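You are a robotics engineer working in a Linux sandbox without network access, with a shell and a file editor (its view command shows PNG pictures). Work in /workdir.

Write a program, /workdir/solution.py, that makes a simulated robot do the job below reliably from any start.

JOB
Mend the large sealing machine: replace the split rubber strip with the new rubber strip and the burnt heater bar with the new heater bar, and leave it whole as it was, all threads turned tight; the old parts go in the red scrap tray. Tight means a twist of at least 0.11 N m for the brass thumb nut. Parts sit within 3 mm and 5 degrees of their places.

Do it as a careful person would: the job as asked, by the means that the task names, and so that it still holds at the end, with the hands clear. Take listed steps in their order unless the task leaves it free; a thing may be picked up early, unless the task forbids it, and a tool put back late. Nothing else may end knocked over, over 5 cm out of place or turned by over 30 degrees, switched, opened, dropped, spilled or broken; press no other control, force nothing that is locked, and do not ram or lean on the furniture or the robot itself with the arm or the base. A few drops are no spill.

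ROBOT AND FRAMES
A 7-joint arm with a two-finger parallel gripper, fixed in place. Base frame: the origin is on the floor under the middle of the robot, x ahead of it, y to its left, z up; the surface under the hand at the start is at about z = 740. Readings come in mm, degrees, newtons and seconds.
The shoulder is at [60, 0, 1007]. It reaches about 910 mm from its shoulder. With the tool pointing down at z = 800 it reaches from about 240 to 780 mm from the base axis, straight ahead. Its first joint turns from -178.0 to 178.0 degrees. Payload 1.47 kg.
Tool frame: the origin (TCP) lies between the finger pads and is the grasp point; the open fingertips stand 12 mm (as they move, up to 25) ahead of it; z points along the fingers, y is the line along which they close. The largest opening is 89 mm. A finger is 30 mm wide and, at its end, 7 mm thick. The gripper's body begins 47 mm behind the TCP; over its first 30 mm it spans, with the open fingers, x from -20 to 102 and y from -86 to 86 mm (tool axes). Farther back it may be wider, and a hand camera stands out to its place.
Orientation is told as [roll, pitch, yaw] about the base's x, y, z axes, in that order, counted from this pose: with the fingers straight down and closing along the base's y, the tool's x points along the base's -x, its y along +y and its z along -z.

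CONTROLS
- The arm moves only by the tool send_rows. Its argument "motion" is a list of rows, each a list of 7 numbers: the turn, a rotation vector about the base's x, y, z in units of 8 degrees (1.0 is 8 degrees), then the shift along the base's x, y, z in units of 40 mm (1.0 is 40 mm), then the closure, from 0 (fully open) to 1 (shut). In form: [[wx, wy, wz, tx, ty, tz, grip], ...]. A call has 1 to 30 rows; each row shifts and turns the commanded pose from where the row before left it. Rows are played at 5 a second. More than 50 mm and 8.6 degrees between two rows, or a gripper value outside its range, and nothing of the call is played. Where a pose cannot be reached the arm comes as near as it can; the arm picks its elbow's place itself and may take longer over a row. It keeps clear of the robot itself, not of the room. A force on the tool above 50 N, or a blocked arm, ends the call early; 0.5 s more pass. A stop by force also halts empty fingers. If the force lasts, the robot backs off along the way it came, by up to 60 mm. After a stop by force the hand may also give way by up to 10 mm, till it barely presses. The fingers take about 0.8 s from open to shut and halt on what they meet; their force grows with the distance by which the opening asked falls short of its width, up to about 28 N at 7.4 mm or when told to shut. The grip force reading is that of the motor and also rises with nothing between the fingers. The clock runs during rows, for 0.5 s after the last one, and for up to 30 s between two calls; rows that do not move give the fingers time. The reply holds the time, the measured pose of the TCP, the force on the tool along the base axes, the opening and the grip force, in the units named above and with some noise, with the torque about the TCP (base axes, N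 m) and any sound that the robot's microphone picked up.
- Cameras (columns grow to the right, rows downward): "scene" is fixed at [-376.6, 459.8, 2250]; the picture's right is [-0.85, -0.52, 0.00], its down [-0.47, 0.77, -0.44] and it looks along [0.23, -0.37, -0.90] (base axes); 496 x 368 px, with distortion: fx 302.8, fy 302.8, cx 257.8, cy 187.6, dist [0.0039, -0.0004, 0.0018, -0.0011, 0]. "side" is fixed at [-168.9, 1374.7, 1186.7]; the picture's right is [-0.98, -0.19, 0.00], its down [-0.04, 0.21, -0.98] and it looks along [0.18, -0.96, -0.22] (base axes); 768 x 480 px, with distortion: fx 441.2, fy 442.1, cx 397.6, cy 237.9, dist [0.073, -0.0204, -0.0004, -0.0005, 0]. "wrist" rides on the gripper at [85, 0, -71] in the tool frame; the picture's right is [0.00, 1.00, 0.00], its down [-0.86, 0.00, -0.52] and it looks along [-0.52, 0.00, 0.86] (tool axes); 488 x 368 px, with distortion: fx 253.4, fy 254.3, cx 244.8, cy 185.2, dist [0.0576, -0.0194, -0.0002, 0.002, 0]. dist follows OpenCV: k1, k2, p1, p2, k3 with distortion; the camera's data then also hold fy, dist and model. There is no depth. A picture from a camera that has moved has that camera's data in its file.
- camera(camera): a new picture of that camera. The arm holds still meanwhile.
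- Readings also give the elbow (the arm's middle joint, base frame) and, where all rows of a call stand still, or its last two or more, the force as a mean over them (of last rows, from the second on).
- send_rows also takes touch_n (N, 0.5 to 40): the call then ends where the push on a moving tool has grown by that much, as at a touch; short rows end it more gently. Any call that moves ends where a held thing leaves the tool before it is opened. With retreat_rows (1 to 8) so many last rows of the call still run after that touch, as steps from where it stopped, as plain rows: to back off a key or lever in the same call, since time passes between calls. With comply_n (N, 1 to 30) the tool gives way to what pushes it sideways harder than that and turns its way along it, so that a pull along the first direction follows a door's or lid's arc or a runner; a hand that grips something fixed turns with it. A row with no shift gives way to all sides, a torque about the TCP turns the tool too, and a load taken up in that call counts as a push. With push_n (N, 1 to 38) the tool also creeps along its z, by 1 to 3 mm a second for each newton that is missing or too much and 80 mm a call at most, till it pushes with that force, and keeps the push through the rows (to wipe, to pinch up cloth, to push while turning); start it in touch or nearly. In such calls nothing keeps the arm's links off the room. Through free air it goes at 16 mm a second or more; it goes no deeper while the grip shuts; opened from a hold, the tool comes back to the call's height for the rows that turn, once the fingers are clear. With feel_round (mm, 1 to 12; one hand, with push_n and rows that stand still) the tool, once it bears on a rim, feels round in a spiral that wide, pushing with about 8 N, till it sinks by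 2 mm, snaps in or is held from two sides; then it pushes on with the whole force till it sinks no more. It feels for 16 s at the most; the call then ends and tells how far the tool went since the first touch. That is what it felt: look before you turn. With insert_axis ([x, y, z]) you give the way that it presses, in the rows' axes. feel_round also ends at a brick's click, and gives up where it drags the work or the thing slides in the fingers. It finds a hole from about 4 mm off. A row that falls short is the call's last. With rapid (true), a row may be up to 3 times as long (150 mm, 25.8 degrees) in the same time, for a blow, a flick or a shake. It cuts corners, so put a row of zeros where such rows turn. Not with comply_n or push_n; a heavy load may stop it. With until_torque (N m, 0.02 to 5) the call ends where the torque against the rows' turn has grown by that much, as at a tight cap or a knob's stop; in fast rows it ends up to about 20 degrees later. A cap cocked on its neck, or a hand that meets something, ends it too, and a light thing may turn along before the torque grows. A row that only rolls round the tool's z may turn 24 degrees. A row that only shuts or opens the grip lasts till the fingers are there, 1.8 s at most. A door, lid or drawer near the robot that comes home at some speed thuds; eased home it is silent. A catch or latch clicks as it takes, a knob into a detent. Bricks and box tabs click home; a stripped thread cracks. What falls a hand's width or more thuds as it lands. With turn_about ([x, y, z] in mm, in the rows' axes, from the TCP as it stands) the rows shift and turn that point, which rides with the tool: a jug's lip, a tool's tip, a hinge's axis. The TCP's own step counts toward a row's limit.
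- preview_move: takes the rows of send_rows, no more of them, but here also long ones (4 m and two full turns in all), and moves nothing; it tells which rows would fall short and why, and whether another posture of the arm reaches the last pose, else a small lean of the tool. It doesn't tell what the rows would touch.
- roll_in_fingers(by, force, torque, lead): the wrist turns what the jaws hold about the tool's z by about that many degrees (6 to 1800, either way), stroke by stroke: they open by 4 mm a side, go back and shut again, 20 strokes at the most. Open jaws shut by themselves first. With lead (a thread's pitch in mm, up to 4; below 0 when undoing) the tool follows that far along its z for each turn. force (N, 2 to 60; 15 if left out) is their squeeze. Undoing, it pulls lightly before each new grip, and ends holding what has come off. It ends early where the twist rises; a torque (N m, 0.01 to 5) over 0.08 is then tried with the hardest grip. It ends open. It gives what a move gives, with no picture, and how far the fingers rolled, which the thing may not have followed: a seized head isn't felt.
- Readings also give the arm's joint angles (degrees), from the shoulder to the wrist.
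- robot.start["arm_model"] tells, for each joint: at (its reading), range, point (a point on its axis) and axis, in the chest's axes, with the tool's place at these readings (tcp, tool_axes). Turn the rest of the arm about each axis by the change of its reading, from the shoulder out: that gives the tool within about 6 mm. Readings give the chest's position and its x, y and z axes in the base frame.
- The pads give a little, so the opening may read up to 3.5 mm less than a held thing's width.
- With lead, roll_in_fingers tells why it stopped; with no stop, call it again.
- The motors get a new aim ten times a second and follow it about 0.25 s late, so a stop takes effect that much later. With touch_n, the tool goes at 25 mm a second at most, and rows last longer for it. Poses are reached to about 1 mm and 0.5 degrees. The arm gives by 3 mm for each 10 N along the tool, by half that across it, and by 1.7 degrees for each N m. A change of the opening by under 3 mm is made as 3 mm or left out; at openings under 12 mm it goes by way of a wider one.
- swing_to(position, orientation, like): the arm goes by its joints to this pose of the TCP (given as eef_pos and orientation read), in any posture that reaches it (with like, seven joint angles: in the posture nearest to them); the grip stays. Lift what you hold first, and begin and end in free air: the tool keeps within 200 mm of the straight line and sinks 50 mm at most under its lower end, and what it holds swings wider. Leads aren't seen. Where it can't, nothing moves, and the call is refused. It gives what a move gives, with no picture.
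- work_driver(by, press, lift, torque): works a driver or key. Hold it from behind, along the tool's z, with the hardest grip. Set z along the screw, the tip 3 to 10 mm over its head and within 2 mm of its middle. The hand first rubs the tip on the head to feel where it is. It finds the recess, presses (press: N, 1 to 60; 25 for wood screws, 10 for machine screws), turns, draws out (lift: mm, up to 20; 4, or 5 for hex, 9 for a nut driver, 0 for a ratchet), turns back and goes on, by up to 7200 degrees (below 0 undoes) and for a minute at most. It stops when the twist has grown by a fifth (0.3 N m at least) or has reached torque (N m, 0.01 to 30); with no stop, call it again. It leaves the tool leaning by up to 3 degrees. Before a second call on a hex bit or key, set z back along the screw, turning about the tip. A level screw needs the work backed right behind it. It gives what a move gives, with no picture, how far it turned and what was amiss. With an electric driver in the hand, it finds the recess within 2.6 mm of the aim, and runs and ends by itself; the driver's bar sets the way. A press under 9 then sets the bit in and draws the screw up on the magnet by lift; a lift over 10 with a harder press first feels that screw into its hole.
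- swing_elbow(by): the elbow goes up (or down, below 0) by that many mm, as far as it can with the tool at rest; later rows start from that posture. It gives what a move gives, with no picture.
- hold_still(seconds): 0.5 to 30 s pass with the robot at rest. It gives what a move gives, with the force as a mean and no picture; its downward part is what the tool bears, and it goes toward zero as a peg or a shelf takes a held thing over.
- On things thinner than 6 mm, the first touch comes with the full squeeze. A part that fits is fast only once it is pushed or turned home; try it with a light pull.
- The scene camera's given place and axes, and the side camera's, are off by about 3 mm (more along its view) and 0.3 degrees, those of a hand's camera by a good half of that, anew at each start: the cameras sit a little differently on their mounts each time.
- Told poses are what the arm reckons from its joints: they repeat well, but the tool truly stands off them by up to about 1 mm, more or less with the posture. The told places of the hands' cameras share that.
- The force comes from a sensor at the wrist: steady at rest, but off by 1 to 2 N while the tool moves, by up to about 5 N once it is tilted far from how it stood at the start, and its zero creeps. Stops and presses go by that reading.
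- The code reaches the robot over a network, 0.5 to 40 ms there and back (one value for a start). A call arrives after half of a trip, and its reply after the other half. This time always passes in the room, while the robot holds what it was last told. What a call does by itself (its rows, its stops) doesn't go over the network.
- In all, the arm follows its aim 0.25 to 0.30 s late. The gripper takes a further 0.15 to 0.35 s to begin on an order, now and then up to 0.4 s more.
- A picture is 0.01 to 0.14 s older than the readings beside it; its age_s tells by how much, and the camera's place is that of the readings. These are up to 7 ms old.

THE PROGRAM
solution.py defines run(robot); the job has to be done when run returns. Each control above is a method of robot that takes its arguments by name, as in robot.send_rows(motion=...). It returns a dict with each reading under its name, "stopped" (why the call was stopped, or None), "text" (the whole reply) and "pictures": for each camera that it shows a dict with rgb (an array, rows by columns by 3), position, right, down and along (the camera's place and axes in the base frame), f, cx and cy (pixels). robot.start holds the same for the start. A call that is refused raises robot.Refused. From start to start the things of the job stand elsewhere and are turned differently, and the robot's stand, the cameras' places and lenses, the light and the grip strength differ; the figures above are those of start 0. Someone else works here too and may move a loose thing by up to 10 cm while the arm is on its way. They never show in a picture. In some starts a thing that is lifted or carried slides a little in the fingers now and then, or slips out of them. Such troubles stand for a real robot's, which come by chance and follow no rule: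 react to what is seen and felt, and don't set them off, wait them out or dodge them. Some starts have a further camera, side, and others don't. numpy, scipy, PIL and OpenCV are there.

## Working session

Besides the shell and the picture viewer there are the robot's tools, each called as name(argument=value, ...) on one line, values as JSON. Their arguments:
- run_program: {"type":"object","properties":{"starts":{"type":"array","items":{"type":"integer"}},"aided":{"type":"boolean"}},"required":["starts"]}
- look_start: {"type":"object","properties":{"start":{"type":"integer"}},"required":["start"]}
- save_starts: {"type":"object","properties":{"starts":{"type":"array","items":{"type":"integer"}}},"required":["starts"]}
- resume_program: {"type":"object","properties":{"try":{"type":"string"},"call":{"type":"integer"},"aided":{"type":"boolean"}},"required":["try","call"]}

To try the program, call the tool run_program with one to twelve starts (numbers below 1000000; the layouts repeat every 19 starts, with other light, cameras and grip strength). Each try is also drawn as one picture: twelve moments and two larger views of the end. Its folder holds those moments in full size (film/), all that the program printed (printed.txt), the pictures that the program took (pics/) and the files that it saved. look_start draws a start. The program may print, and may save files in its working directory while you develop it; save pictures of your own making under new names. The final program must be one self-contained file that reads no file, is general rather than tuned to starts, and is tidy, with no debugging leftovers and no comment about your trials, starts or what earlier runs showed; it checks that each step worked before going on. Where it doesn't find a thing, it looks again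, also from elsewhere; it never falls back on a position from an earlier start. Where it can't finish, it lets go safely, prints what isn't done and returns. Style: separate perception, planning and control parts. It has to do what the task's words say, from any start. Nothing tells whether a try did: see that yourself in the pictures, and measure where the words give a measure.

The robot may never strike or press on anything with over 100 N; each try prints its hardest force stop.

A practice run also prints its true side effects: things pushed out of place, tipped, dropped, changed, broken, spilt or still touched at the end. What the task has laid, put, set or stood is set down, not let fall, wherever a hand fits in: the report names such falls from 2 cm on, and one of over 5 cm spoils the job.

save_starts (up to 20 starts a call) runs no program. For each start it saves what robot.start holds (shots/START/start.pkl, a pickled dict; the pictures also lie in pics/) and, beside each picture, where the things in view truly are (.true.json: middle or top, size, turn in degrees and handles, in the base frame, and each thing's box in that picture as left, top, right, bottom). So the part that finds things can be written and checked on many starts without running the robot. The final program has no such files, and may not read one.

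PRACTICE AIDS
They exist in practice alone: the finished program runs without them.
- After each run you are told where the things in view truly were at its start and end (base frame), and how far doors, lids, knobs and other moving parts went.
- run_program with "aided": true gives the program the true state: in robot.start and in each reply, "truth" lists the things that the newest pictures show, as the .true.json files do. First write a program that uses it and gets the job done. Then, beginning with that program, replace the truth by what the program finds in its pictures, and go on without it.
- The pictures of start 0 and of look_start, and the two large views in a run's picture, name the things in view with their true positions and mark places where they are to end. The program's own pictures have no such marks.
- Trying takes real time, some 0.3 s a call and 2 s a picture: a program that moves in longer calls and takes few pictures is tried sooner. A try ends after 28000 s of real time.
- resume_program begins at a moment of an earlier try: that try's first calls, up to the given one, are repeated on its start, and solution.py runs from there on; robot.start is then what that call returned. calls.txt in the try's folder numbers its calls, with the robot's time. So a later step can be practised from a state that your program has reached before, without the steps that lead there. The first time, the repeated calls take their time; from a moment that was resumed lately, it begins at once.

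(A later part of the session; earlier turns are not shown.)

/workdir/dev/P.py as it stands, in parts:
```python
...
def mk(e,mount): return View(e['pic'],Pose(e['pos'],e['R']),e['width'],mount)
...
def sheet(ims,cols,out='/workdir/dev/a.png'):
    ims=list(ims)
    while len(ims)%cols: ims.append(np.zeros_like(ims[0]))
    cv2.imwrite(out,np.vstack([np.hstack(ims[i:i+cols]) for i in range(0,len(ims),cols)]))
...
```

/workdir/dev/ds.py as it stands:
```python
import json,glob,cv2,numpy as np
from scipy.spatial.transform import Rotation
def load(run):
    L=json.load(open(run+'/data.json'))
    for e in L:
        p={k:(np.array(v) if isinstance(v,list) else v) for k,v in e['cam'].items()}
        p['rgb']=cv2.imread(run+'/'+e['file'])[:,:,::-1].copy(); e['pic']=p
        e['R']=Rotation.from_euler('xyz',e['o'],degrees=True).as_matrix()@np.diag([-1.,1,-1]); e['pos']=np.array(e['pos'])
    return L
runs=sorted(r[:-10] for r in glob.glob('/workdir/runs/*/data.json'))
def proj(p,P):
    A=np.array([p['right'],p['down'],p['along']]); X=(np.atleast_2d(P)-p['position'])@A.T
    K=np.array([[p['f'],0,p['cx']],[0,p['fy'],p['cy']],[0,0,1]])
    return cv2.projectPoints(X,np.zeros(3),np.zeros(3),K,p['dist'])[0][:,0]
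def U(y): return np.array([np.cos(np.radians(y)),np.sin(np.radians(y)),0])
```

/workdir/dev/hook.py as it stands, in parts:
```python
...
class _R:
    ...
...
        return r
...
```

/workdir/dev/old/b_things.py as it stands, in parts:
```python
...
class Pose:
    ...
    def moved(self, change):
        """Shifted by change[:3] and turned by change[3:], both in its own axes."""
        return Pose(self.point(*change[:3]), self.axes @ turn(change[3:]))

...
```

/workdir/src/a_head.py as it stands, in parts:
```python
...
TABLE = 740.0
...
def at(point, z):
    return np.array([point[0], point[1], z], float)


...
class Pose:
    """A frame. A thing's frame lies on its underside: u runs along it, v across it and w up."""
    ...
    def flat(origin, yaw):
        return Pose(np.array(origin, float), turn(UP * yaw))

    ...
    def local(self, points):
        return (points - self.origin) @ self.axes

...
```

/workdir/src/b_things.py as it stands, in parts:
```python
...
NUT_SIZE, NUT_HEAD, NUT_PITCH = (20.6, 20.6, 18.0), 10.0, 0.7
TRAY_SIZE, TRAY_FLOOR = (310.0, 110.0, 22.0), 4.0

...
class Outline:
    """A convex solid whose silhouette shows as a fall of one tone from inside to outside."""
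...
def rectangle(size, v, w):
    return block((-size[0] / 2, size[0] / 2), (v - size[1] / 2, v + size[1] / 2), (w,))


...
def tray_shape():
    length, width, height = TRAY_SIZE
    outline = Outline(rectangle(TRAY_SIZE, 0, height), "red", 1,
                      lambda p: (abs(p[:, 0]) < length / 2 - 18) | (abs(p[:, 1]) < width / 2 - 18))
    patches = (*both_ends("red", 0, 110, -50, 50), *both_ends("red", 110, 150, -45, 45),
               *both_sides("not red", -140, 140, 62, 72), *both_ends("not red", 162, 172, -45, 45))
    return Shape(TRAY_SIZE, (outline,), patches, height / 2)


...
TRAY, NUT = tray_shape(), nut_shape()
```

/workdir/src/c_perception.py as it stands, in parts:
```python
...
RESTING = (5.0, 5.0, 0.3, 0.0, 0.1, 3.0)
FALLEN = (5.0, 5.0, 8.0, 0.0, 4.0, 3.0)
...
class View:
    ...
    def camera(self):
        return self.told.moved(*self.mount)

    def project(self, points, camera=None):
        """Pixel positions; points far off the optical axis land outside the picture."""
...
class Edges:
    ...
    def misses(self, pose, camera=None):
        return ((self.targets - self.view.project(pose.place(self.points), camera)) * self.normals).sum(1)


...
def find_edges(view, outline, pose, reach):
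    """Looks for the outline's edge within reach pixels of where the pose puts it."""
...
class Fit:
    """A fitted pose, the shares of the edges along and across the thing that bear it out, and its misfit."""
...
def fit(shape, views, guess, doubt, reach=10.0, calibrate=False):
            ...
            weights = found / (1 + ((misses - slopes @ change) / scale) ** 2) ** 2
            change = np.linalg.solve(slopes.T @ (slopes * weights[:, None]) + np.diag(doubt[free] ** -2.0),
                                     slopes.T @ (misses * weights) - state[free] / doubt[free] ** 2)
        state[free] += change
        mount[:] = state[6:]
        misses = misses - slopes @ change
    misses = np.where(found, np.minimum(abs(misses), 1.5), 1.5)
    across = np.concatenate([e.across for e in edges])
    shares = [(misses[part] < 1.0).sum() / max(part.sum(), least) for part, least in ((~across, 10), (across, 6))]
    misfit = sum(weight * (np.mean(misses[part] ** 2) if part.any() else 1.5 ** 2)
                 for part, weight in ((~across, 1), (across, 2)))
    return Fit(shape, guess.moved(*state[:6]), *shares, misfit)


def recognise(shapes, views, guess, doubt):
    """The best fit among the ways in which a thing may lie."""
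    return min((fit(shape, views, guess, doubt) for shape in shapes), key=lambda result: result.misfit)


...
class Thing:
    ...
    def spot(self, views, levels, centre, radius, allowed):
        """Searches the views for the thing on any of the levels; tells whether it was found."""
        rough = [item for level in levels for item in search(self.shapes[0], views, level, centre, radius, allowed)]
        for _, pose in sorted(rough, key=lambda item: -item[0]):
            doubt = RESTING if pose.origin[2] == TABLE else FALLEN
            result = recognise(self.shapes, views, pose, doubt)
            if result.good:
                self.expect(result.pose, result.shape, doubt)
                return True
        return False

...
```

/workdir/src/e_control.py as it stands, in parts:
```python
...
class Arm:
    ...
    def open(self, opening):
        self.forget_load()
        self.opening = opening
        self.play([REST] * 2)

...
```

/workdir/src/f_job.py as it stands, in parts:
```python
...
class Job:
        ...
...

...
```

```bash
        """Takes up a long thing that lies loose."""
        arm = self.arm

        def grip():
            pose = grip_on(thing, offset, depth, sides)
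            if pose is None:
                raise Trouble(f"the {thing.name} is out of reach")
            return pose

        arm.open(26)
        self.bench.confirm(thing, lambda: [grip().raised(HOVER)] * 2)
        self.reach_down(grip())
        arm.close(thing)
        arm.take(thing, squared(thing, arm.tool))
        arm.move(arm.tool.raised(12), step=6)

    def set_down(self, place, opening):
        """Lowers the load until it rests, which has to be on the place's level, and lets go."""
        arm = self.arm
        goal = hand_for(place, arm.held)
        self.bench.travel(goal.raised(22))
        arm.lower(goal.origin[2] - 4)
        if arm.z > goal.origin[2] + 8:
            name = arm.load.name
            arm.move(goal.raised(22))
            raise Trouble(f"the {name} came down on something")
        arm.open(opening)
        arm.move(arm.tool.raised(20))

    def reach_into_machine(self, seat, thing, opening):
        """Puts the open fingers round the middle of a part in its seat, their tips just over the deck."""
        arm, bench = self.arm, self.bench
        arm.open(opening)
        thing.expect(seat.carried(bench.machine.pose))
        side = min(ENDS, key=lambda side: wrist_turn(hand_on(thing.pose, side, 0, 0)))
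        view = bench.look_from(hand_on(thing.pose, side, 60, 85))
        thing.expect(seat.carried(bench.machine_here(view)))
        grip = hand_on(thing.pose, side, 0, DECK - seat.origin[2] + FINGERTIP)
        bench.travel(grip.raised(14))
        self.touch_deck(grip)
        return grip

    def touch_deck(self, grip):
        arm = self.arm
        arm.settle(grip.raised(5), np.zeros((1, 3)), 0.8)
        if not arm.lower(grip.origin[2] - 3) or arm.z > grip.origin[2] + 3:
            raise Trouble("the fingers did not come down on the deck")

    def line_up(self, seat, clearance, offset):
        """Brings the load just over its seat by what one view shows of both, and tells the hand's pose at home."""
        arm, bench = self.arm, self.bench
        if np.dot(arm.held.carried(arm.tool).axes[:, 0], bench.machine.pose.axes[:, 0]) < 0:
            seat = seat.moved(yaw=180)
        view = arm.look()
        result = fit(arm.load.shape, [view], arm.held.carried(view.tool), IN_FINGERS)
        if result.good:
            arm.held = result.pose.within(view.tool)
        view.hide(arm.held.carried(view.tool).place(arm.load.shape.box(margin=3)))
        target = seat.carried(bench.machine_here(view)).moved(*offset)
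        level = replace(arm.held, axes=np.round(arm.held.axes))
        near_end = (-np.sign(level.origin[0]) * np.sign(level.axes[0, 0]) * arm.load.shape.size[0] / 2)
        home = hand_for(target, level)
        marks = level.place(np.array([[STUD_U, 0, 0], [-STUD_U, 0, 0]]))
        arm.settle(home.raised(clearance), marks, 0.35)
        return home

    def carry_over(self, seat, clearance):
        arm, bench = self.arm, self.bench
        target = easier_way(seat.carried(bench.machine.pose), arm.held, arm.tool)
        bench.travel(hand_for(target, arm.held).raised(clearance))

    def push_home(self, seat, thing, force):
        """Presses both ends of a part with the shut fingertips and checks that they lie as low as they should."""
        arm, bench = self.arm, self.bench
        top = seat.carried(bench.machine.pose).moved(w=thing.shape.size[2])
        side = min(ENDS, key=lambda side: abs(yaw_of(hand_on(top, side, 0, 0)) - yaw_of(arm.tool)))
        arm.move(arm.tool.at_height(top.origin[2] + FINGERTIP + 12))
        arm.open(0)
        errors = []
        for u in (80, -80):
            touch = hand_on(top, side, u, tip_length(0))
            bench.travel(touch.raised(7))
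            arm.lower(touch.origin[2] - 3)
            arm.press(force)
            errors.append(arm.z - touch.origin[2])
            arm.move(touch.raised(10))
        return max(map(abs, errors)) < 1.8

    # the strip

    def pry_out_strip(self):
        """Levers the strip out of its groove over a corner of the fingertips."""
        arm, strip = self.arm, self.bench.old_strip
        grip = self.reach_into_machine(GROOVE, strip, 24)
        arm.close(strip)
        arm.sounds = ""
        fulcrum = grip.axes @ (-15.0, 0.0, FINGERTIP)
        for _ in range(8):
            arm.play([(grip.axes[:, 1] * 2, STILL)], turn_about=fulcrum.tolist())
            if "pop" in arm.sounds:
                break
        arm.open(24)
        self.touch_deck(grip)
        arm.move(arm.tool.raised(1))
        arm.close(strip)
        if arm.feel(12, 3.0, step=2.0):
            raise Trouble("the split strip is still fast in its groove")
        arm.take(strip, squared(strip, arm.tool.raised(-12)))

    def scrap(self, thing, aside):
        arm, bench, tray = self.arm, self.bench, self.bench.tray
        if arm.load is not thing:
            bench.find(thing)
            if over_tray(tray.pose, thing.pose.origin) and thing.pose.origin[2] < TABLE + 10:
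                return
            self.pick(thing, 0, 8)

        def place():
            return easier_way(scrap_place(tray.pose, bench.machine.pose, aside), arm.held, arm.tool)

        bench.confirm(tray, lambda: [hand_for(place(), arm.held).at_height(CARRY_LEVEL + arm.held.origin[2])])
        self.set_down(place(), thing.shape.size[1] + 10)

    def tip_over(self, strip):
        """Gives the strip a quarter turn towards upright, across the tray's rims where the lower finger has room."""
        arm, bench, tray = self.arm, self.bench, self.bench.tray
        arm.open(26)
        bench.confirm(tray, lambda: [overview(tray.pose.origin, 150)])
        place, back = tipping_place(tray.pose, bench.machine.pose)
        foot = strip.shape.foot
        sides = ENDS if foot == 2 else (foot * np.sign(back @ place.axes[:, 1]),)
        if grip_on(strip, 0, 8.3, sides) is None:
            self.pick(strip, 0, 8.3)
            self.set_down(easier_way(place, arm.held, arm.tool), 26)
            return
        self.pick(strip, 0, strip.shape.size[2] - 2.7, sides)
        bench.travel(hand_on(place, 1, 0, 55))
        arm.move(tipping_hand(place, back, arm.held, strip.shape.size[2]), step=15)
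        arm.lower(arm.z - 18, force=1.5, step=1.0)
        arm.open(strip.shape.size[1] + 5)
        arm.move(Pose(arm.tool.origin + 18 * back, arm.tool.axes), step=2)
        arm.move(arm.tool.raised(50))
        arm.move(hand_on(place, 1, 0, 70))
        strip.expect(Pose(place.origin + 3 * back, place.axes))

    def fit_strip(self):
        arm, bench, strip = self.arm, self.bench, self.bench.new_strip
        if arm.load is not strip:
            for _ in range(5):
                arm.open(40)
                bench.confirm(strip, lambda: sorted(end_views(strip), key=lambda tool: abs(yaw_of(tool) - yaw_of(arm.tool))))
                if strip.shape.foot == 0:
                    break
                self.tip_over(strip)
            else:
                raise Trouble("the new strip does not stand upright")
            self.pick(strip, 23, 7)
        self.carry_over(GROOVE, 8)
        for offset in dither(0.7, 8):
            home = self.line_up(GROOVE, 7, offset)
            arm.lower(home.origin[2] - 1, step=1.0)
            if arm.z < home.origin[2] + 3 and arm.press(32, until="snap"):
                break
            arm.move(home.raised(8), step=4)
        else:
            raise Trouble("the new strip did not go into its groove")
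        arm.open(24)
        if not self.push_home(GROOVE, strip, 10):
            raise Trouble("the new strip does not lie home")

    # the bar

    def lift_out_bar(self):
        arm, bar = self.arm, self.bench.old_bar
        self.reach_into_machine(RECESS, bar, 26)
        arm.move(arm.tool.raised(2))
        arm.close(bar)
        arm.take(bar, squared(bar, arm.tool))
        if arm.feel(22, 10.0, step=2.0):
            arm.lower(arm.z - 22)
            raise Trouble("the burnt bar jammed on its studs")

    def fit_bar(self):
        arm, bar = self.arm, self.bench.new_bar
        if arm.load is not bar:
            self.pick(bar, 52, 7)
        clearance = STUD_TOP - RECESS_FLOOR + 3
        self.carry_over(RECESS, clearance + 2)
        for offset in dither(0.5, 12):
            home = self.line_up(RECESS, clearance, offset)
            arm.lower(home.origin[2] + 8, force=1.2, step=0.7)
            if arm.z < home.origin[2] + 10:
                break
            arm.move(home.raised(clearance + 2), step=4)
        else:
            raise Trouble("the new bar did not go over its studs")
        arm.lower(home.origin[2] - 2, force=6.0, step=1.0)
        arm.open(26)
        if not self.push_home(RECESS, bar, 12):
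            raise Trouble("the new bar does not lie home")

    # the nuts

    def look_at_stud(self, end):
        """The stud's foot on the deck's level, as seen from over it."""
        bench = self.bench
        spot = bench.machine.pose.point(end * STUD_U, 0, 90)
        bench.travel(hand(spot, square_yaws(bench.machine.pose, spot)[0]))
        return bench.machine_here(bench.look_past_load()).moved(end * STUD_U, 0, DECK)

    def grip_nut(self, nut, yaw):
        """Takes a fresh grip on a nut that is on its stud."""
        arm, grip = self.arm, hand(nut.pose.point(0, 0, NUT_RISE), yaw)
        if span(arm.tool.origin, grip.origin) > 3 or arm.z > grip.origin[2] + 6:
            arm.open(NUT_OPENING)
            self.bench.travel(grip.raised(12))
            self.reach_down(grip)
        else:
            arm.open(NUT_OPENING)
            arm.spin(yaw - yaw_of(arm.tool))
        if np.linalg.norm(arm.tool.origin - grip.origin) > 0.6:
            arm.move(grip)
        arm.close(nut)

    def undo_nut(self, end):
        arm, bench, nut = self.arm, self.bench, self.bench.nuts[end]
        if arm.load is not nut:
            arm.open(NUT_OPENING)
            stud = self.look_at_stud(end)
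            for _ in range(16):
                nut.expect(stud)
                self.grip_nut(nut, mid_yaw(stud.origin) - STROKE / 2)
                arm.spin(STROKE, rise=NUT_PITCH * STROKE / 360)
                if not arm.feel(5, 3.0):
                    break
            else:
                raise Trouble("the nut does not come off")
            arm.take(nut, Pose(UP * (NUT_RISE - 4.4), DOWNWARD))
            if arm.feel(10, 5.0, step=2.0):
                raise Trouble("the nut caught on its stud")
        machine = bench.machine.pose
        spot = machine.point(end * PARKING_U, PARKING_V, DECK)
        yaw = min(square_yaws(machine, spot)[:3], key=lambda yaw: abs(yaw - yaw_of(arm.tool)))
        self.set_down(arm.held.carried(hand(spot + UP * arm.held.origin[2], yaw)), 27)
        nut.expect(Pose.flat(at(nut.pose.origin, spot[2]), machine.yaw))

    def pick_nut(self, nut):
        """Takes up a loose nut; two grips at right angles tell just where it is in the fingers."""
        arm, bench, rise = self.arm, self.bench, NUT_RISE - 2
        first, second = square_yaws(bench.machine.pose, nut.pose.origin)[1::-1]
        arm.open(27)
        bench.confirm(nut, lambda: [hand(nut.pose.point(0, 0, rise + 30), first)] * 2)
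        self.reach_down(hand(nut.pose.point(0, 0, rise), first))
        arm.close(nut)
        tool = arm.tool
        centre = nut.pose.origin - tool.axes[:, 1] * tool.local(nut.pose.origin)[1]
        arm.open(27)
        grip = hand(centre + UP * rise, second)
        arm.follow([tool.raised(4), grip.raised(4), grip])
        arm.close(nut)
        arm.take(nut, Pose(arm.tool.local(centre) * (1, 0, 1), DOWNWARD))
        arm.move(arm.tool.raised(12), step=6)

    def start_nut(self, end):
        """Feels the nut onto its stud and turns it until the thread holds it."""
        arm, nut = self.arm, self.bench.nuts[end]
        if arm.load is not nut:
            self.pick_nut(nut)
        stud = self.look_at_stud(end)
        yaw = mid_yaw(stud.origin) + STROKE / 2
        top = stud.origin + UP * (STUD_TOP - DECK)
        for offset in dither(0.5, 8):
            goal = hand(top + offset - hand(STILL, yaw).place(arm.held.origin), yaw)
            self.bench.travel(goal.raised(5))
            arm.settle(goal.raised(2), arm.held.origin[None], 0.3)
            arm.lower(goal.origin[2] - 10, force=1.5, step=0.6)
            if arm.z < goal.origin[2] - 4:
                break
            arm.move(goal.raised(4))
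        else:
            raise Trouble("the nut did not go over its stud")
        for _ in range(3):
            arm.play([(STILL, -1.2 * UP), REST])
            arm.spin(-STROKE, rise=-NUT_PITCH * STROKE / 360)
            if arm.feel(4, 2.5, step=0.7):
                arm.open(NUT_OPENING)
                nut.expect(stud)
                return
            arm.spin(STROKE)
            arm.lower(goal.origin[2] - 10, force=1.5, step=0.6)
        raise Trouble("the nut did not take on its thread")

    def tighten_nut(self, end):
        """Runs the nut down and turns it on in small steps while measuring the twist."""
        arm, nut = self.arm, self.bench.nuts[end]
        stud = nut.pose
        first = mid_yaw(stud.origin) + STROKE / 2
        for _ in range(16):
            nut.expect(stud)
            self.grip_nut(nut, first)
            if not arm.spin(-STROKE, rise=-NUT_PITCH * STROKE / 360, until_torque=0.05):
                continue
            twists = []
            while yaw_of(arm.tool) > first - STROKE - 10:
                arm.spin(-8)
                twists.append(arm.twist())
                if twists[-1] > SURELY_TIGHT or (len(twists) > 7 and min(twists[-8:]) > TIGHT):
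                    arm.open(NUT_OPENING)
                    arm.move(arm.tool.raised(15))
                    return
        raise Trouble("the nut does not get tight")


def run(robot):
    job = Job(robot)
    steps = job.steps()
    try:
        while steps:
            job.persist(steps[0][1])
            steps.pop(0)
    except (Trouble, robot.Refused) as reason:
        print(f"Gave up, as {reason}. Not done: {'; '.join(name for name, _ in steps)}.")
    job.withdraw()
E
cat > dev/hook.py <<'E'


# ================= DEV HOOK (not part of the final program)
import pickle as _pk, os as _os, traceback as _tb, builtins as _b
_L=open('log.txt','w'); _T={}; _cnt=[0]; _nv=[0]; _dep=[0]
def _log(*a): _b.print(*a,file=_L); _L.flush()
def print(*a): _b.print(*a); _log('PRINT',*a)
def _f(v,n=1): return ' '.join(f'{x:.{n}f}' for x in np.ravel(v))
def _upd(r):
    n={}
    for t in r.get('truth',[]):
        if 'yaw' in t: n.setdefault(t['name'],[]).append(t)
    _T.update(n)
_NAMES={'new strip':'new rubber strip','split strip':'split rubber strip','new heater bar':'new heater bar','burnt heater bar':'burnt heater bar','thumb nut':'brass thumb nut','scrap tray':'red scrap tray','machine':'large vacuum sealer'}
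def _true(thing,p):
    ts=_T.get(_NAMES[thing.name],[])
    if not ts: return ''
    t=min(ts,key=lambda t:span(t['centre'],p)); return f"TRUE {_f(t['centre'],0)} y{t['yaw']:g} t{t['tilt']} {_f(t['foot_top_z'],0)}"
class _R:
    def __init__(s,r): s.r=r; s.start=r.start; s.Refused=r.Refused; _upd(r.start); s.arm=None
    def _show(s,l,tag):
        _cnt[0]+=1; _upd(l)
        ex={k:v for k,v in l.items() if k not in('clock','eef_pos','orientation','wrist_force','ft_torque','width','grip_force','joint angles','stopped','text','pictures','elbow','chest position','chest axes','truth','arm_model',"joints allow a turn about the tool's z of",'mean force') and not k.startswith('stopped')}
        a=s.arm; tr=_true(a.load,l['eef_pos']) if a and a.load else ''
        _log(' '*_dep[0]+f". #{_cnt[0]} {tag} t{l['clock']:.0f} p {_f(l['eef_pos'])} o {_f(l['orientation'])} F {_f(l['wrist_force'])} T {_f(l['ft_torque'],2)} w {l['width']} q7 {l['joint angles'][6]:.0f}",(l['stopped'] or '')[:45],ex or '',tr)
        return l
    def send_rows(s,motion,**k):
        m=np.array(motion); return s._show(s.r.send_rows(motion=motion,**k),f"{len(m)}r d[{_f(m[:,3:6].sum(0)*40)}]"+''.join(f' {a[:5]}' for a in k))
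    def swing_to(s,**k): return s._show(s.r.swing_to(**k),'swing')
    def camera(s,**k):
        r=s.r.camera(**k); _cnt[0]+=1; _upd(r); return r
def _wrap(cls,name,post=None):
    f=getattr(cls,name)
    def g(self,*a,**k):
        _log(' '*_dep[0]+'>',name,*[x.name if isinstance(x,Thing) else x for x in a if isinstance(x,(Thing,int,float))]); _dep[0]+=1
        try: r=f(self,*a,**k)
        finally: _dep[0]-=1
        if post: _log(' '*_dep[0]+'<',name,post(self,r,*a))
        return r
    setattr(cls,name,g)
for _n in [n for n in vars(Job) if not n.startswith('_') and n not in('steps','persist','grip_nut','reach_down','touch_deck')]: _wrap(Job,_n)
for _n in('discover','find','refind_machine'): _wrap(Bench,_n)
_wrap(Bench,'find_machine',lambda s,r,*a:f"mount {_f(s.arm.mount,2)} {_f(s.machine.pose.origin) if s.machine.pose else None}")
_wrap(Bench,'machine_here',lambda s,r,*a:f"local {_f(r.within(s.machine.pose).origin,2)} {r.within(s.machine.pose).yaw:.2f}")
_ps=lambda s:f"{s.name} {_f(s.pose.origin)} y{s.pose.yaw:.1f} foot {s.shape.foot} {_true(s,s.pose.origin)}" if s.pose else 'none'
_wrap(Thing,'spot',lambda s,r,*a:f"{r} "+_ps(s)); _wrap(Thing,'follow',lambda s,r,*a:f"{r:.1f} "+_ps(s))
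_fit=fit
def fit(shape,views,guess,doubt,*a,**k):
    r=_fit(shape,views,guess,doubt,*a,**k); x=''
    if doubt is IN_FINGERS:
        h=r.pose.within(views[0].tool); x=f"held {_f(h.origin,2)} pitch {np.degrees(h.axes[2,0]*h.axes[0,0]):.2f} yaw {np.degrees(h.axes[1,0]*h.axes[0,0]):.2f} was {_f(guess.within(views[0].tool).origin,2)}"
    _log(' '*_dep[0]+f"  fit v{views[-1].n} n{len(views)} foot{shape.foot} {r.along:.2f} {r.across:.2f} m{r.misfit:.2f} z{r.pose.origin[2]:.1f}",x); return r
_look=Arm.look
def _lk(self):
    v=_look(self); _nv[0]+=1; v.n=_nv[0]; _os.makedirs('v',exist_ok=True)
    cv2.imwrite(f'v/{v.n:03d}.png',v.picture['rgb'][:,:,::-1])
    _pk.dump(dict(cam={k:x for k,x in v.picture.items() if k!='rgb'},pos=v.tool.origin,R=v.tool.axes,width=self.state['width'],mount=self.mount.copy(),truth=dict(_T),call=_cnt[0]),open(f'v/{v.n:03d}.pkl','wb')); _log(' '*_dep[0]+f'  view {v.n}'); return v
Arm.look=_lk
_ai=Arm.__init__
def _init(self,robot): _ai(self,robot); robot.arm=self
Arm.__init__=_init
_run=run
def run(robot):
    try: _run(_R(robot))
    except Exception: _log(_tb.format_exc()); raise
E
cat > build.sh <<'E'
#!/bin/bash
# build.sh [dev]: joins the sources into solution.py
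cd /workdir; cat src/[a-f]_*.py > solution.py
[ "$1" = dev ] && cat dev/hook.py >> solution.py
python -m py_compile solution.py && wc -l solution.py
E
chmod +x build.sh; ./build.sh dev
cat > dev/P.py <<'E'
import sys,glob,pickle; sys.path.insert(0,'/workdir/dev')
exec(''.join(open(f).read() for f in sorted(glob.glob('/workdir/src/[a-f]_*.py'))))
from ds import load,runs
def mk(e,mount): return View(e['pic'],Pose(e['pos'],e['R']),e['width'],mount)
def lv(run,n,mount=None):
    d=pickle.load(open(f'/workdir/runs/{run}/v/{n:03d}.pkl','rb')); p=dict(d['cam'],rgb=cv2.imread(f'/workdir/runs/{run}/v/{n:03d}.png')[:,:,::-1].copy())
    v=View(p,Pose(d['pos'],d['R']),d['width'],d['mount'] if mount is None else mount); v.truth=d['truth']; v.n=n; return v
def draw(v,F=(),sc=2):
    im=(255*(v.rgb[:,:,::-1]/255)**.7).astype(np.uint8).copy(); im[v.clear==0]=im[v.clear==0]//2+np.uint8([60,0,0])
    im=cv2.resize(im,None,fx=sc,fy=sc,interpolation=cv2.INTER_CUBIC)
    for f in (F if isinstance(F,(list,tuple)) else [F]):
        for o in f.shape.outlines:
            e=find_edges(v,o,f.pose,2.0)
            if not e: continue
            q=v.project(f.pose.place(e.points)); m=e.misses(f.pose)
            for p,ok,d in zip(q,e.found,m): cv2.circle(im,tuple(int(x) for x in((p+.5)*sc-.5).round()),1 if sc>2 else 0,(0,255,0) if ok and abs(d)<.5 else (0,255,255) if ok and abs(d)<1 else (0,0,255),-1)
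    return im
def sheet(ims,cols,out='/workdir/dev/a.png'):
    ims=list(ims)
    while len(ims)%cols: ims.append(np.zeros_like(ims[0]))
    cv2.imwrite(out,np.vstack([np.hstack(ims[i:i+cols]) for i in range(0,len(ims),cols)]))
np.set_printoptions(precision=2,suppress=True,linewidth=200)
E
cd dev && cat > t6.py <<'E'
from P import *
import time
cal=pickle.load(open('cal.pkl','rb'))
for r in runs:
    L=load(r); mount=cal[r][0].copy(); V=[mk(e,mount) for e in L if e['tag']=='survey']; s=r[-2:]; t0=time.time()
    M=Pose(*cal[r][1:])
    for n,sh in(('red scrap tray',(TRAY,)),('new rubber strip',tuple(NEW_STRIP.rolled(f) for f in(0,1,-1,2))),('new heater bar',(NEW_BAR,))):
        t=L[4]['truth'][n][0]; s+=' ||'
        for sc,p in search(sh[0],V,TABLE,BENCH_CENTRE,BENCH_RADIUS,lambda p:not over_machine(M,p.origin))[:3]:
            F=recognise(sh,V,p,RESTING); s+=f" [{sc:.2f} {span(F.pose.origin,t['centre']):.0f} {F.along:.1f} {F.across:.1f}]"
    print(s,round(time.time()-t0))
E
python t6.py
```

```text
1443 solution.py
19 || [0.66 2 0.6 0.6] [0.12 43 0.5 0.3] [0.09 2 0.6 0.5] || [0.66 1 1.0 1.0] [0.07 349 0.5 0.4] [0.07 378 0.5 0.6] || [0.50 1 0.9 0.9] [0.09 236 0.3 0.4] [0.05 233 0.2 0.3] 5
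20 || [0.69 2 0.7 0.4] [0.12 42 0.6 0.2] [0.09 2 0.7 0.4] || [0.80 1 1.0 1.0] [0.10 296 0.5 0.5] [0.05 40 0.9 0.1] || [0.49 1 1.0 1.0] [0.15 235 0.3 0.3] [0.12 231 0.2 0.4] 6
21 || [0.68 4 0.6 0.6] [0.11 4 0.6 0.6] [0.07 10 0.2 0.6] || [0.85 1 1.0 1.0] [0.10 297 0.4 0.6] [0.05 394 0.2 0.3] || [0.64 0 1.0 1.0] [0.14 434 0.1 0.2] [0.08 543 0.2 0.2] 6
22 || [0.65 2 0.5 0.6] [0.13 41 0.5 0.2] [0.09 2 0.5 0.6] || [0.80 1 1.0 1.0] [0.03 39 0.8 0.1] [0.03 607 0.2 0.4] || [0.56 0 1.0 1.0] [0.15 462 0.2 0.3] [0.11 433 0.1 0.3] 6
23 || [0.67 6 0.6 0.5] [0.10 6 0.7 0.5] [0.08 47 0.6 0.4] || [0.63 2 1.0 1.0] [0.03 298 0.5 0.6] [0.03 413 0.1 0.2] || [0.62 2 1.0 0.9] [0.06 401 0.1 0.3] [0.03 537 0.0 0.0] 6
24 || [0.67 3 0.6 0.5] [0.11 46 0.5 0.2] [0.09 3 0.6 0.5] || [0.67 1 1.0 1.0] [0.14 272 0.5 0.2] [0.09 309 0.4 0.7] || [0.52 1 0.9 0.8] [0.18 302 0.1 0.5] [0.12 238 0.1 0.4] 5
25 || [0.62 4 0.7 0.4] [0.11 47 0.6 0.2] [0.09 4 0.7 0.4] || [0.81 1 1.0 1.0] [0.05 369 0.4 0.4] [0.05 346 0.4 0.5] || [0.57 1 0.9 0.8] [0.28 146 0.2 0.5] [0.07 453 0.3 0.4] 6
26 || [0.68 3 0.6 0.5] [0.11 45 0.6 0.2] [0.08 3 0.6 0.5] || [0.85 1 1.0 1.0] [0.08 297 0.6 0.2] [0.04 41 0.9 0.4] || [0.62 0 1.0 1.0] [0.14 234 0.2 0.4] [0.12 232 0.2 0.4] 5
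27 || [0.66 2 0.7 0.5] [0.13 2 0.7 0.5] [0.10 46 0.6 0.2] || [0.87 1 1.0 1.0] [0.03 50 0.8 0.2] [0.03 558 0.2 0.4] || [0.69 1 1.0 0.9] [0.41 88 0.2 0.3] [0.12 502 0.1 0.3] 7
28 || [0.64 4 0.6 0.6] [0.10 45 0.5 0.4] [0.08 5 0.5 0.6] || [0.78 2 1.0 0.9] [0.04 874 0.1 0.4] [0.03 27 0.9 0.3] || [0.56 2 0.8 0.8] [0.09 443 0.2 0.4] [0.05 524 0.3 0.5] 7
```

```bash
cd /workdir/dev && cat > t7.py <<'E'
from P import *
cal=pickle.load(open('cal.pkl','rb')); R={}; ims=[]
for r in runs:
    L=load(r); mount=cal[r][0].copy(); V=[mk(e,mount) for e in L if e['tag'] in('survey','tray')]
    t=L[-1]['truth']['red scrap tray'][0]; g=Pose.flat(at(t['centre'],740),t['yaw']+90)
    for v in V:
        e=find_edges(v,TRAY.outlines[0],g,7.)
        if not e: continue
        P=g.place(e.points); eye=g.local(v.camera.origin)
        m=e.misses(g)
        for p,x,ok,a,n,Q in zip(e.points,m,e.found,e.across,e.normals,P):
            if not ok: continue
            out=np.array([np.sign(p[0]),0,0]) if a else np.array([0,np.sign(p[1]),0])
            k=(v.project(g.place(p+out))-v.project(Q))@n
            tan=((eye-p)@out)/(eye[2]-p[2])
            R.setdefault((bool(a),round(tan*4)/4),[]).append(x/k)
    if r[-2:] in('21','24'): ims+=[draw(v,Fit(TRAY,g),2) for v in V[-2:]]
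for k in sorted(R):
    if len(R[k])>60: print(k,len(R[k]),np.percentile(R[k],[25,50,75]))
sheet(ims,2)
E
python t7.py
```

```text
(False, -1.75) 72 [-0.72  0.31  0.84]
(False, -1.25) 473 [-2.94 -2.08 -1.22]
(False, -1.0) 574 [-2.98 -2.46 -1.5 ]
(False, -0.75) 276 [-3.2  -2.24 -1.67]
(False, -0.5) 1656 [-3.09 -2.29 -1.47]
(False, -0.25) 2109 [-2.81 -1.39 -0.28]
(False, 0.0) 1110 [-1.76 -0.04  0.8 ]
(False, 0.25) 1011 [0.64 1.5  2.83]
(False, 0.5) 552 [ 7.82  9.36 10.17]
(False, 0.75) 460 [12.43 13.46 14.15]
(False, 1.0) 640 [15.28 15.93 16.85]
(False, 1.25) 108 [20.75 21.46 21.72]
(True, -1.25) 400 [-2.9  -2.24 -1.68]
(True, -0.75) 775 [-2.78 -1.73 -1.04]
(True, -0.5) 380 [-3.75 -2.93 -1.73]
(True, -0.25) 423 [-2.35 -1.62 -1.  ]
(True, 0.0) 175 [-2.33 -2.02 -1.52]
(True, 0.5) 63 [6.34 8.   9.15]
```

View /workdir/dev/a.png

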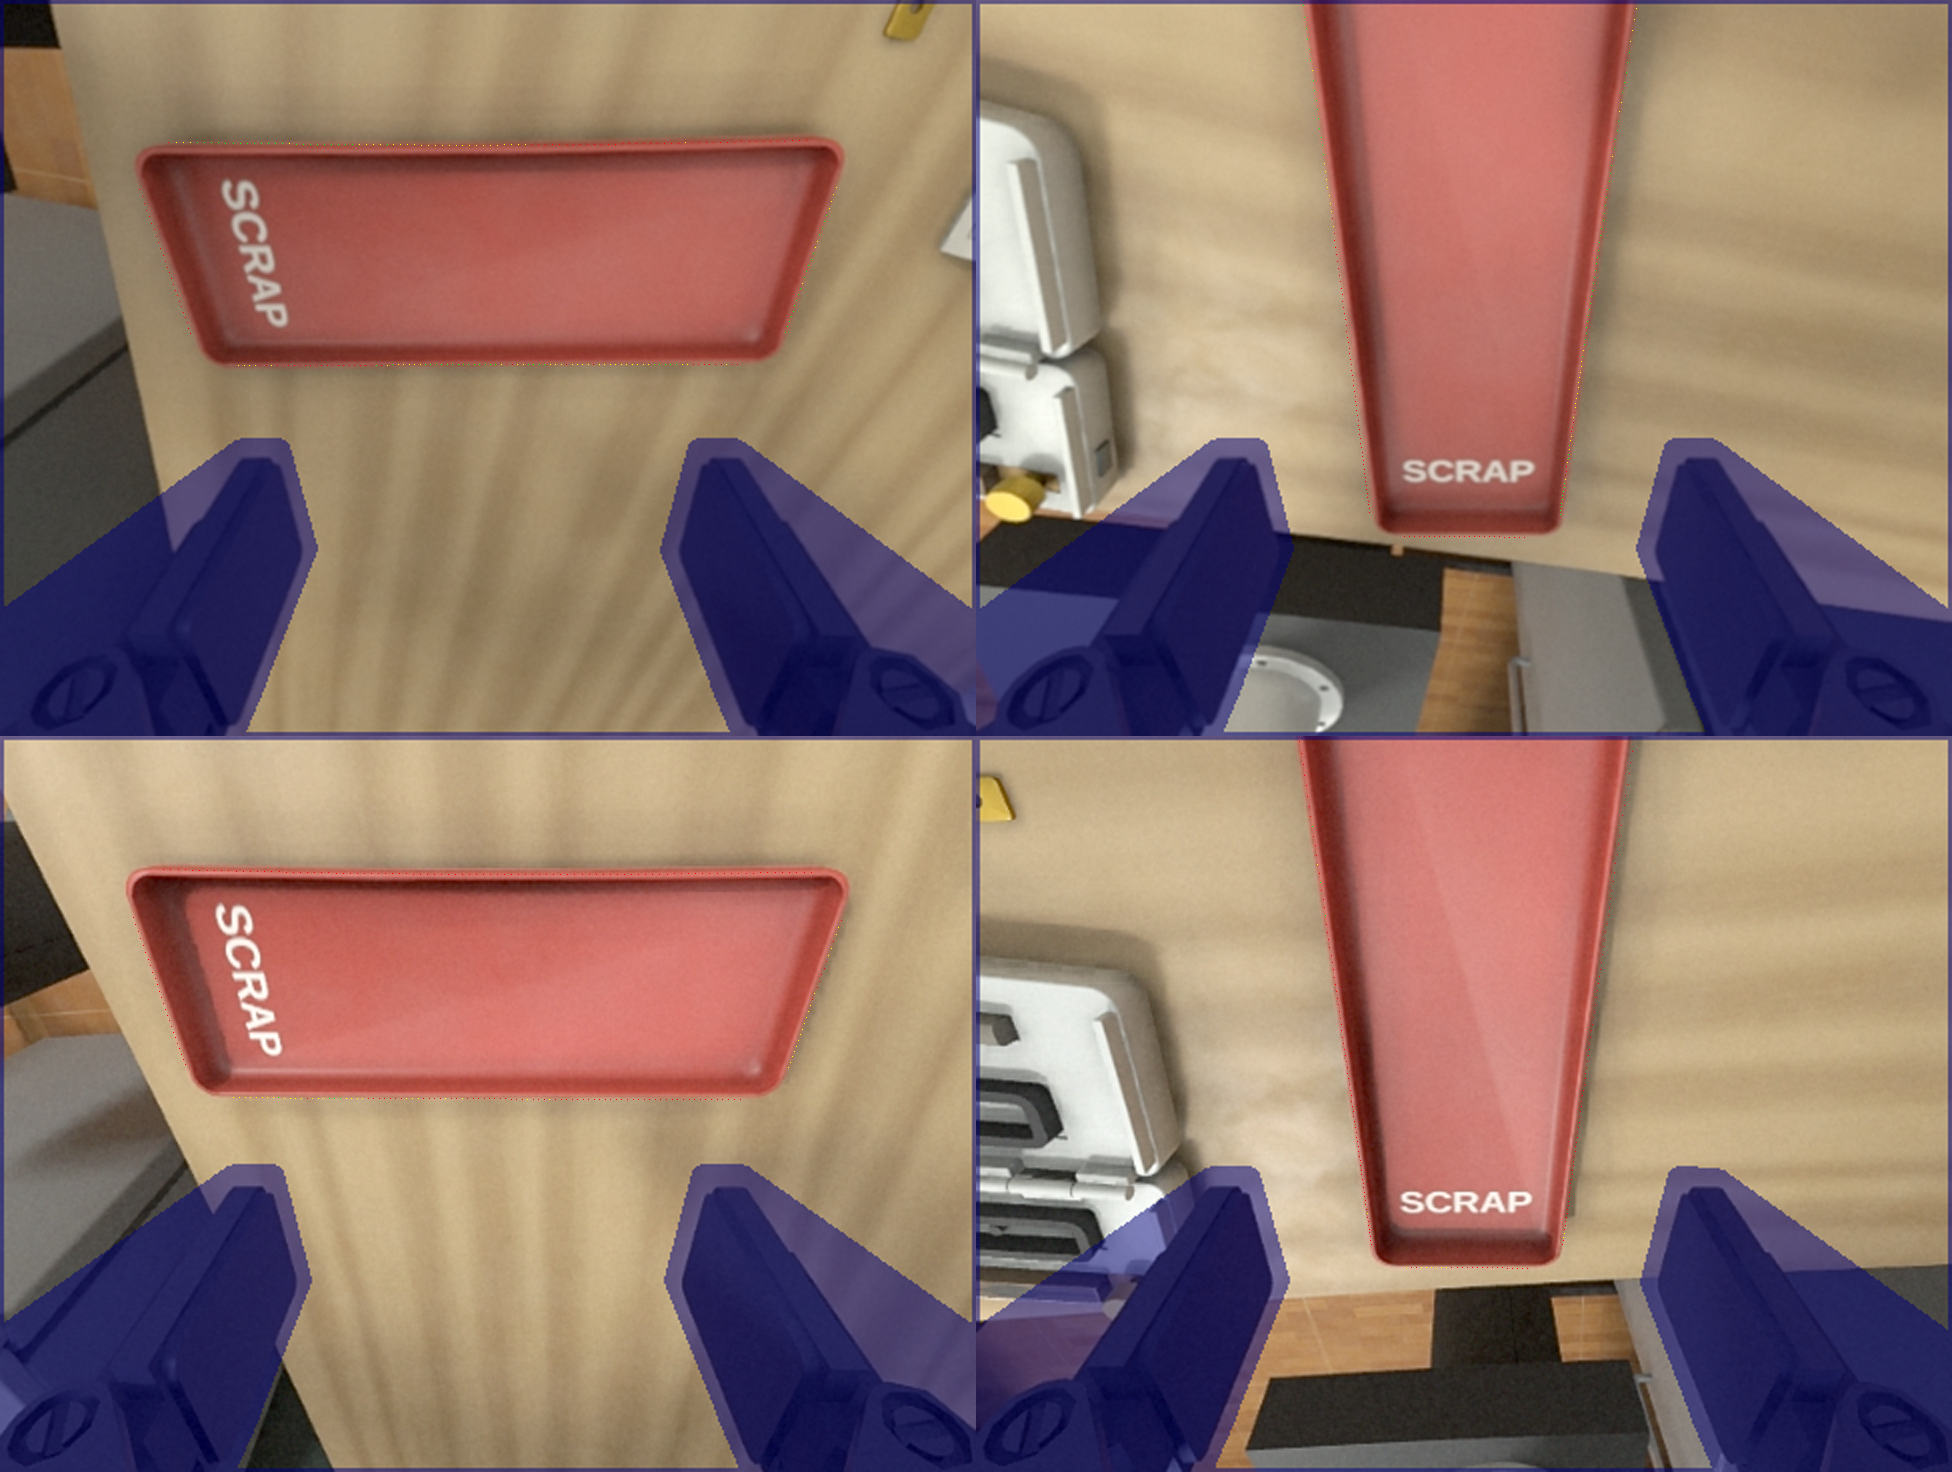

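```bash
cd /workdir && python - <<'E'
s=open('src/b_things.py').read()
s=s.replace("TRAY_SIZE, TRAY_FLOOR = (310.0, 110.0, 22.0), 4.0","TRAY_SIZE, TRAY_BASE, TRAY_FLOOR = (307.5, 107.5, 22.0), (304.0, 104.0), 4.0")
s=s.replace('''Outline(rectangle(TRAY_SIZE, 0, height), "red", 1,''','''Outline(np.vstack([rectangle(TRAY_SIZE, 0, height - 1), rectangle(TRAY_BASE, 0, 1)]), "red", 1,''')
open('src/b_things.py','w').write(s)
s=open('src/c_perception.py').read()
old=s[s.index("    shares = [(misses[part]"):s.index("def recognise")]
new='''    agrees = misses < 1.0
    misfit = sum(weight * np.mean(misses[part] ** 2) for part, weight in ((~across, 1), (across, 2)) if part.any())
    return Fit(shape, guess.moved(*state[:6]), agrees[~across].sum() / max((~across).sum(), 10),
               agrees[across].mean() if across.sum() > 5 else 1.0, misfit)


'''
s=s.replace(old,new)
s=s.replace('''        for _, pose in sorted(rough, key=lambda item: -item[0]):
            doubt = RESTING if pose.origin[2] == TABLE else FALLEN
            result = recognise(self.shapes, views, pose, doubt)
            if result.good:''','''        for score, pose in sorted(rough, key=lambda item: -item[0]):
            doubt = RESTING if pose.origin[2] == TABLE else FALLEN
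            result = recognise(self.shapes, views, pose, doubt)
            if result.good and (score > 0.25 or min(result.along, result.across) > 0.65):''')
open('src/c_perception.py','w').write(s)
E
./build.sh dev; cd dev; python t6.py | cut -c1-70
```

```text
1443 solution.py
19 || [0.66 1 1.0 0.9] [0.12 42 0.9 0.3] [0.09 1 1.0 0.9] || [0.66 1 1
20 || [0.69 1 1.0 1.0] [0.12 40 0.9 0.3] [0.09 1 1.0 1.0] || [0.80 1 1
21 || [0.68 1 0.8 1.0] [0.11 1 0.8 1.0] [0.07 1 0.9 1.0] || [0.85 1 1.
22 || [0.65 0 0.8 0.9] [0.13 41 0.9 0.3] [0.09 0 0.8 0.9] || [0.80 1 1
23 || [0.67 2 1.0 1.0] [0.10 2 1.0 1.0] [0.08 45 0.9 0.3] || [0.63 2 1
24 || [0.67 1 0.9 0.9] [0.11 42 0.8 0.2] [0.09 1 0.9 0.9] || [0.67 1 1
25 || [0.62 2 1.0 1.0] [0.11 45 0.9 0.3] [0.09 2 1.0 1.0] || [0.81 1 1
26 || [0.68 2 1.0 0.9] [0.11 41 0.9 0.3] [0.08 2 1.0 0.9] || [0.85 1 1
27 || [0.66 1 0.8 0.9] [0.13 1 1.0 0.9] [0.10 45 0.8 0.2] || [0.87 1 1
28 || [0.64 2 1.0 1.0] [0.10 43 0.9 0.4] [0.08 2 1.0 1.0] || [0.78 2 1
```

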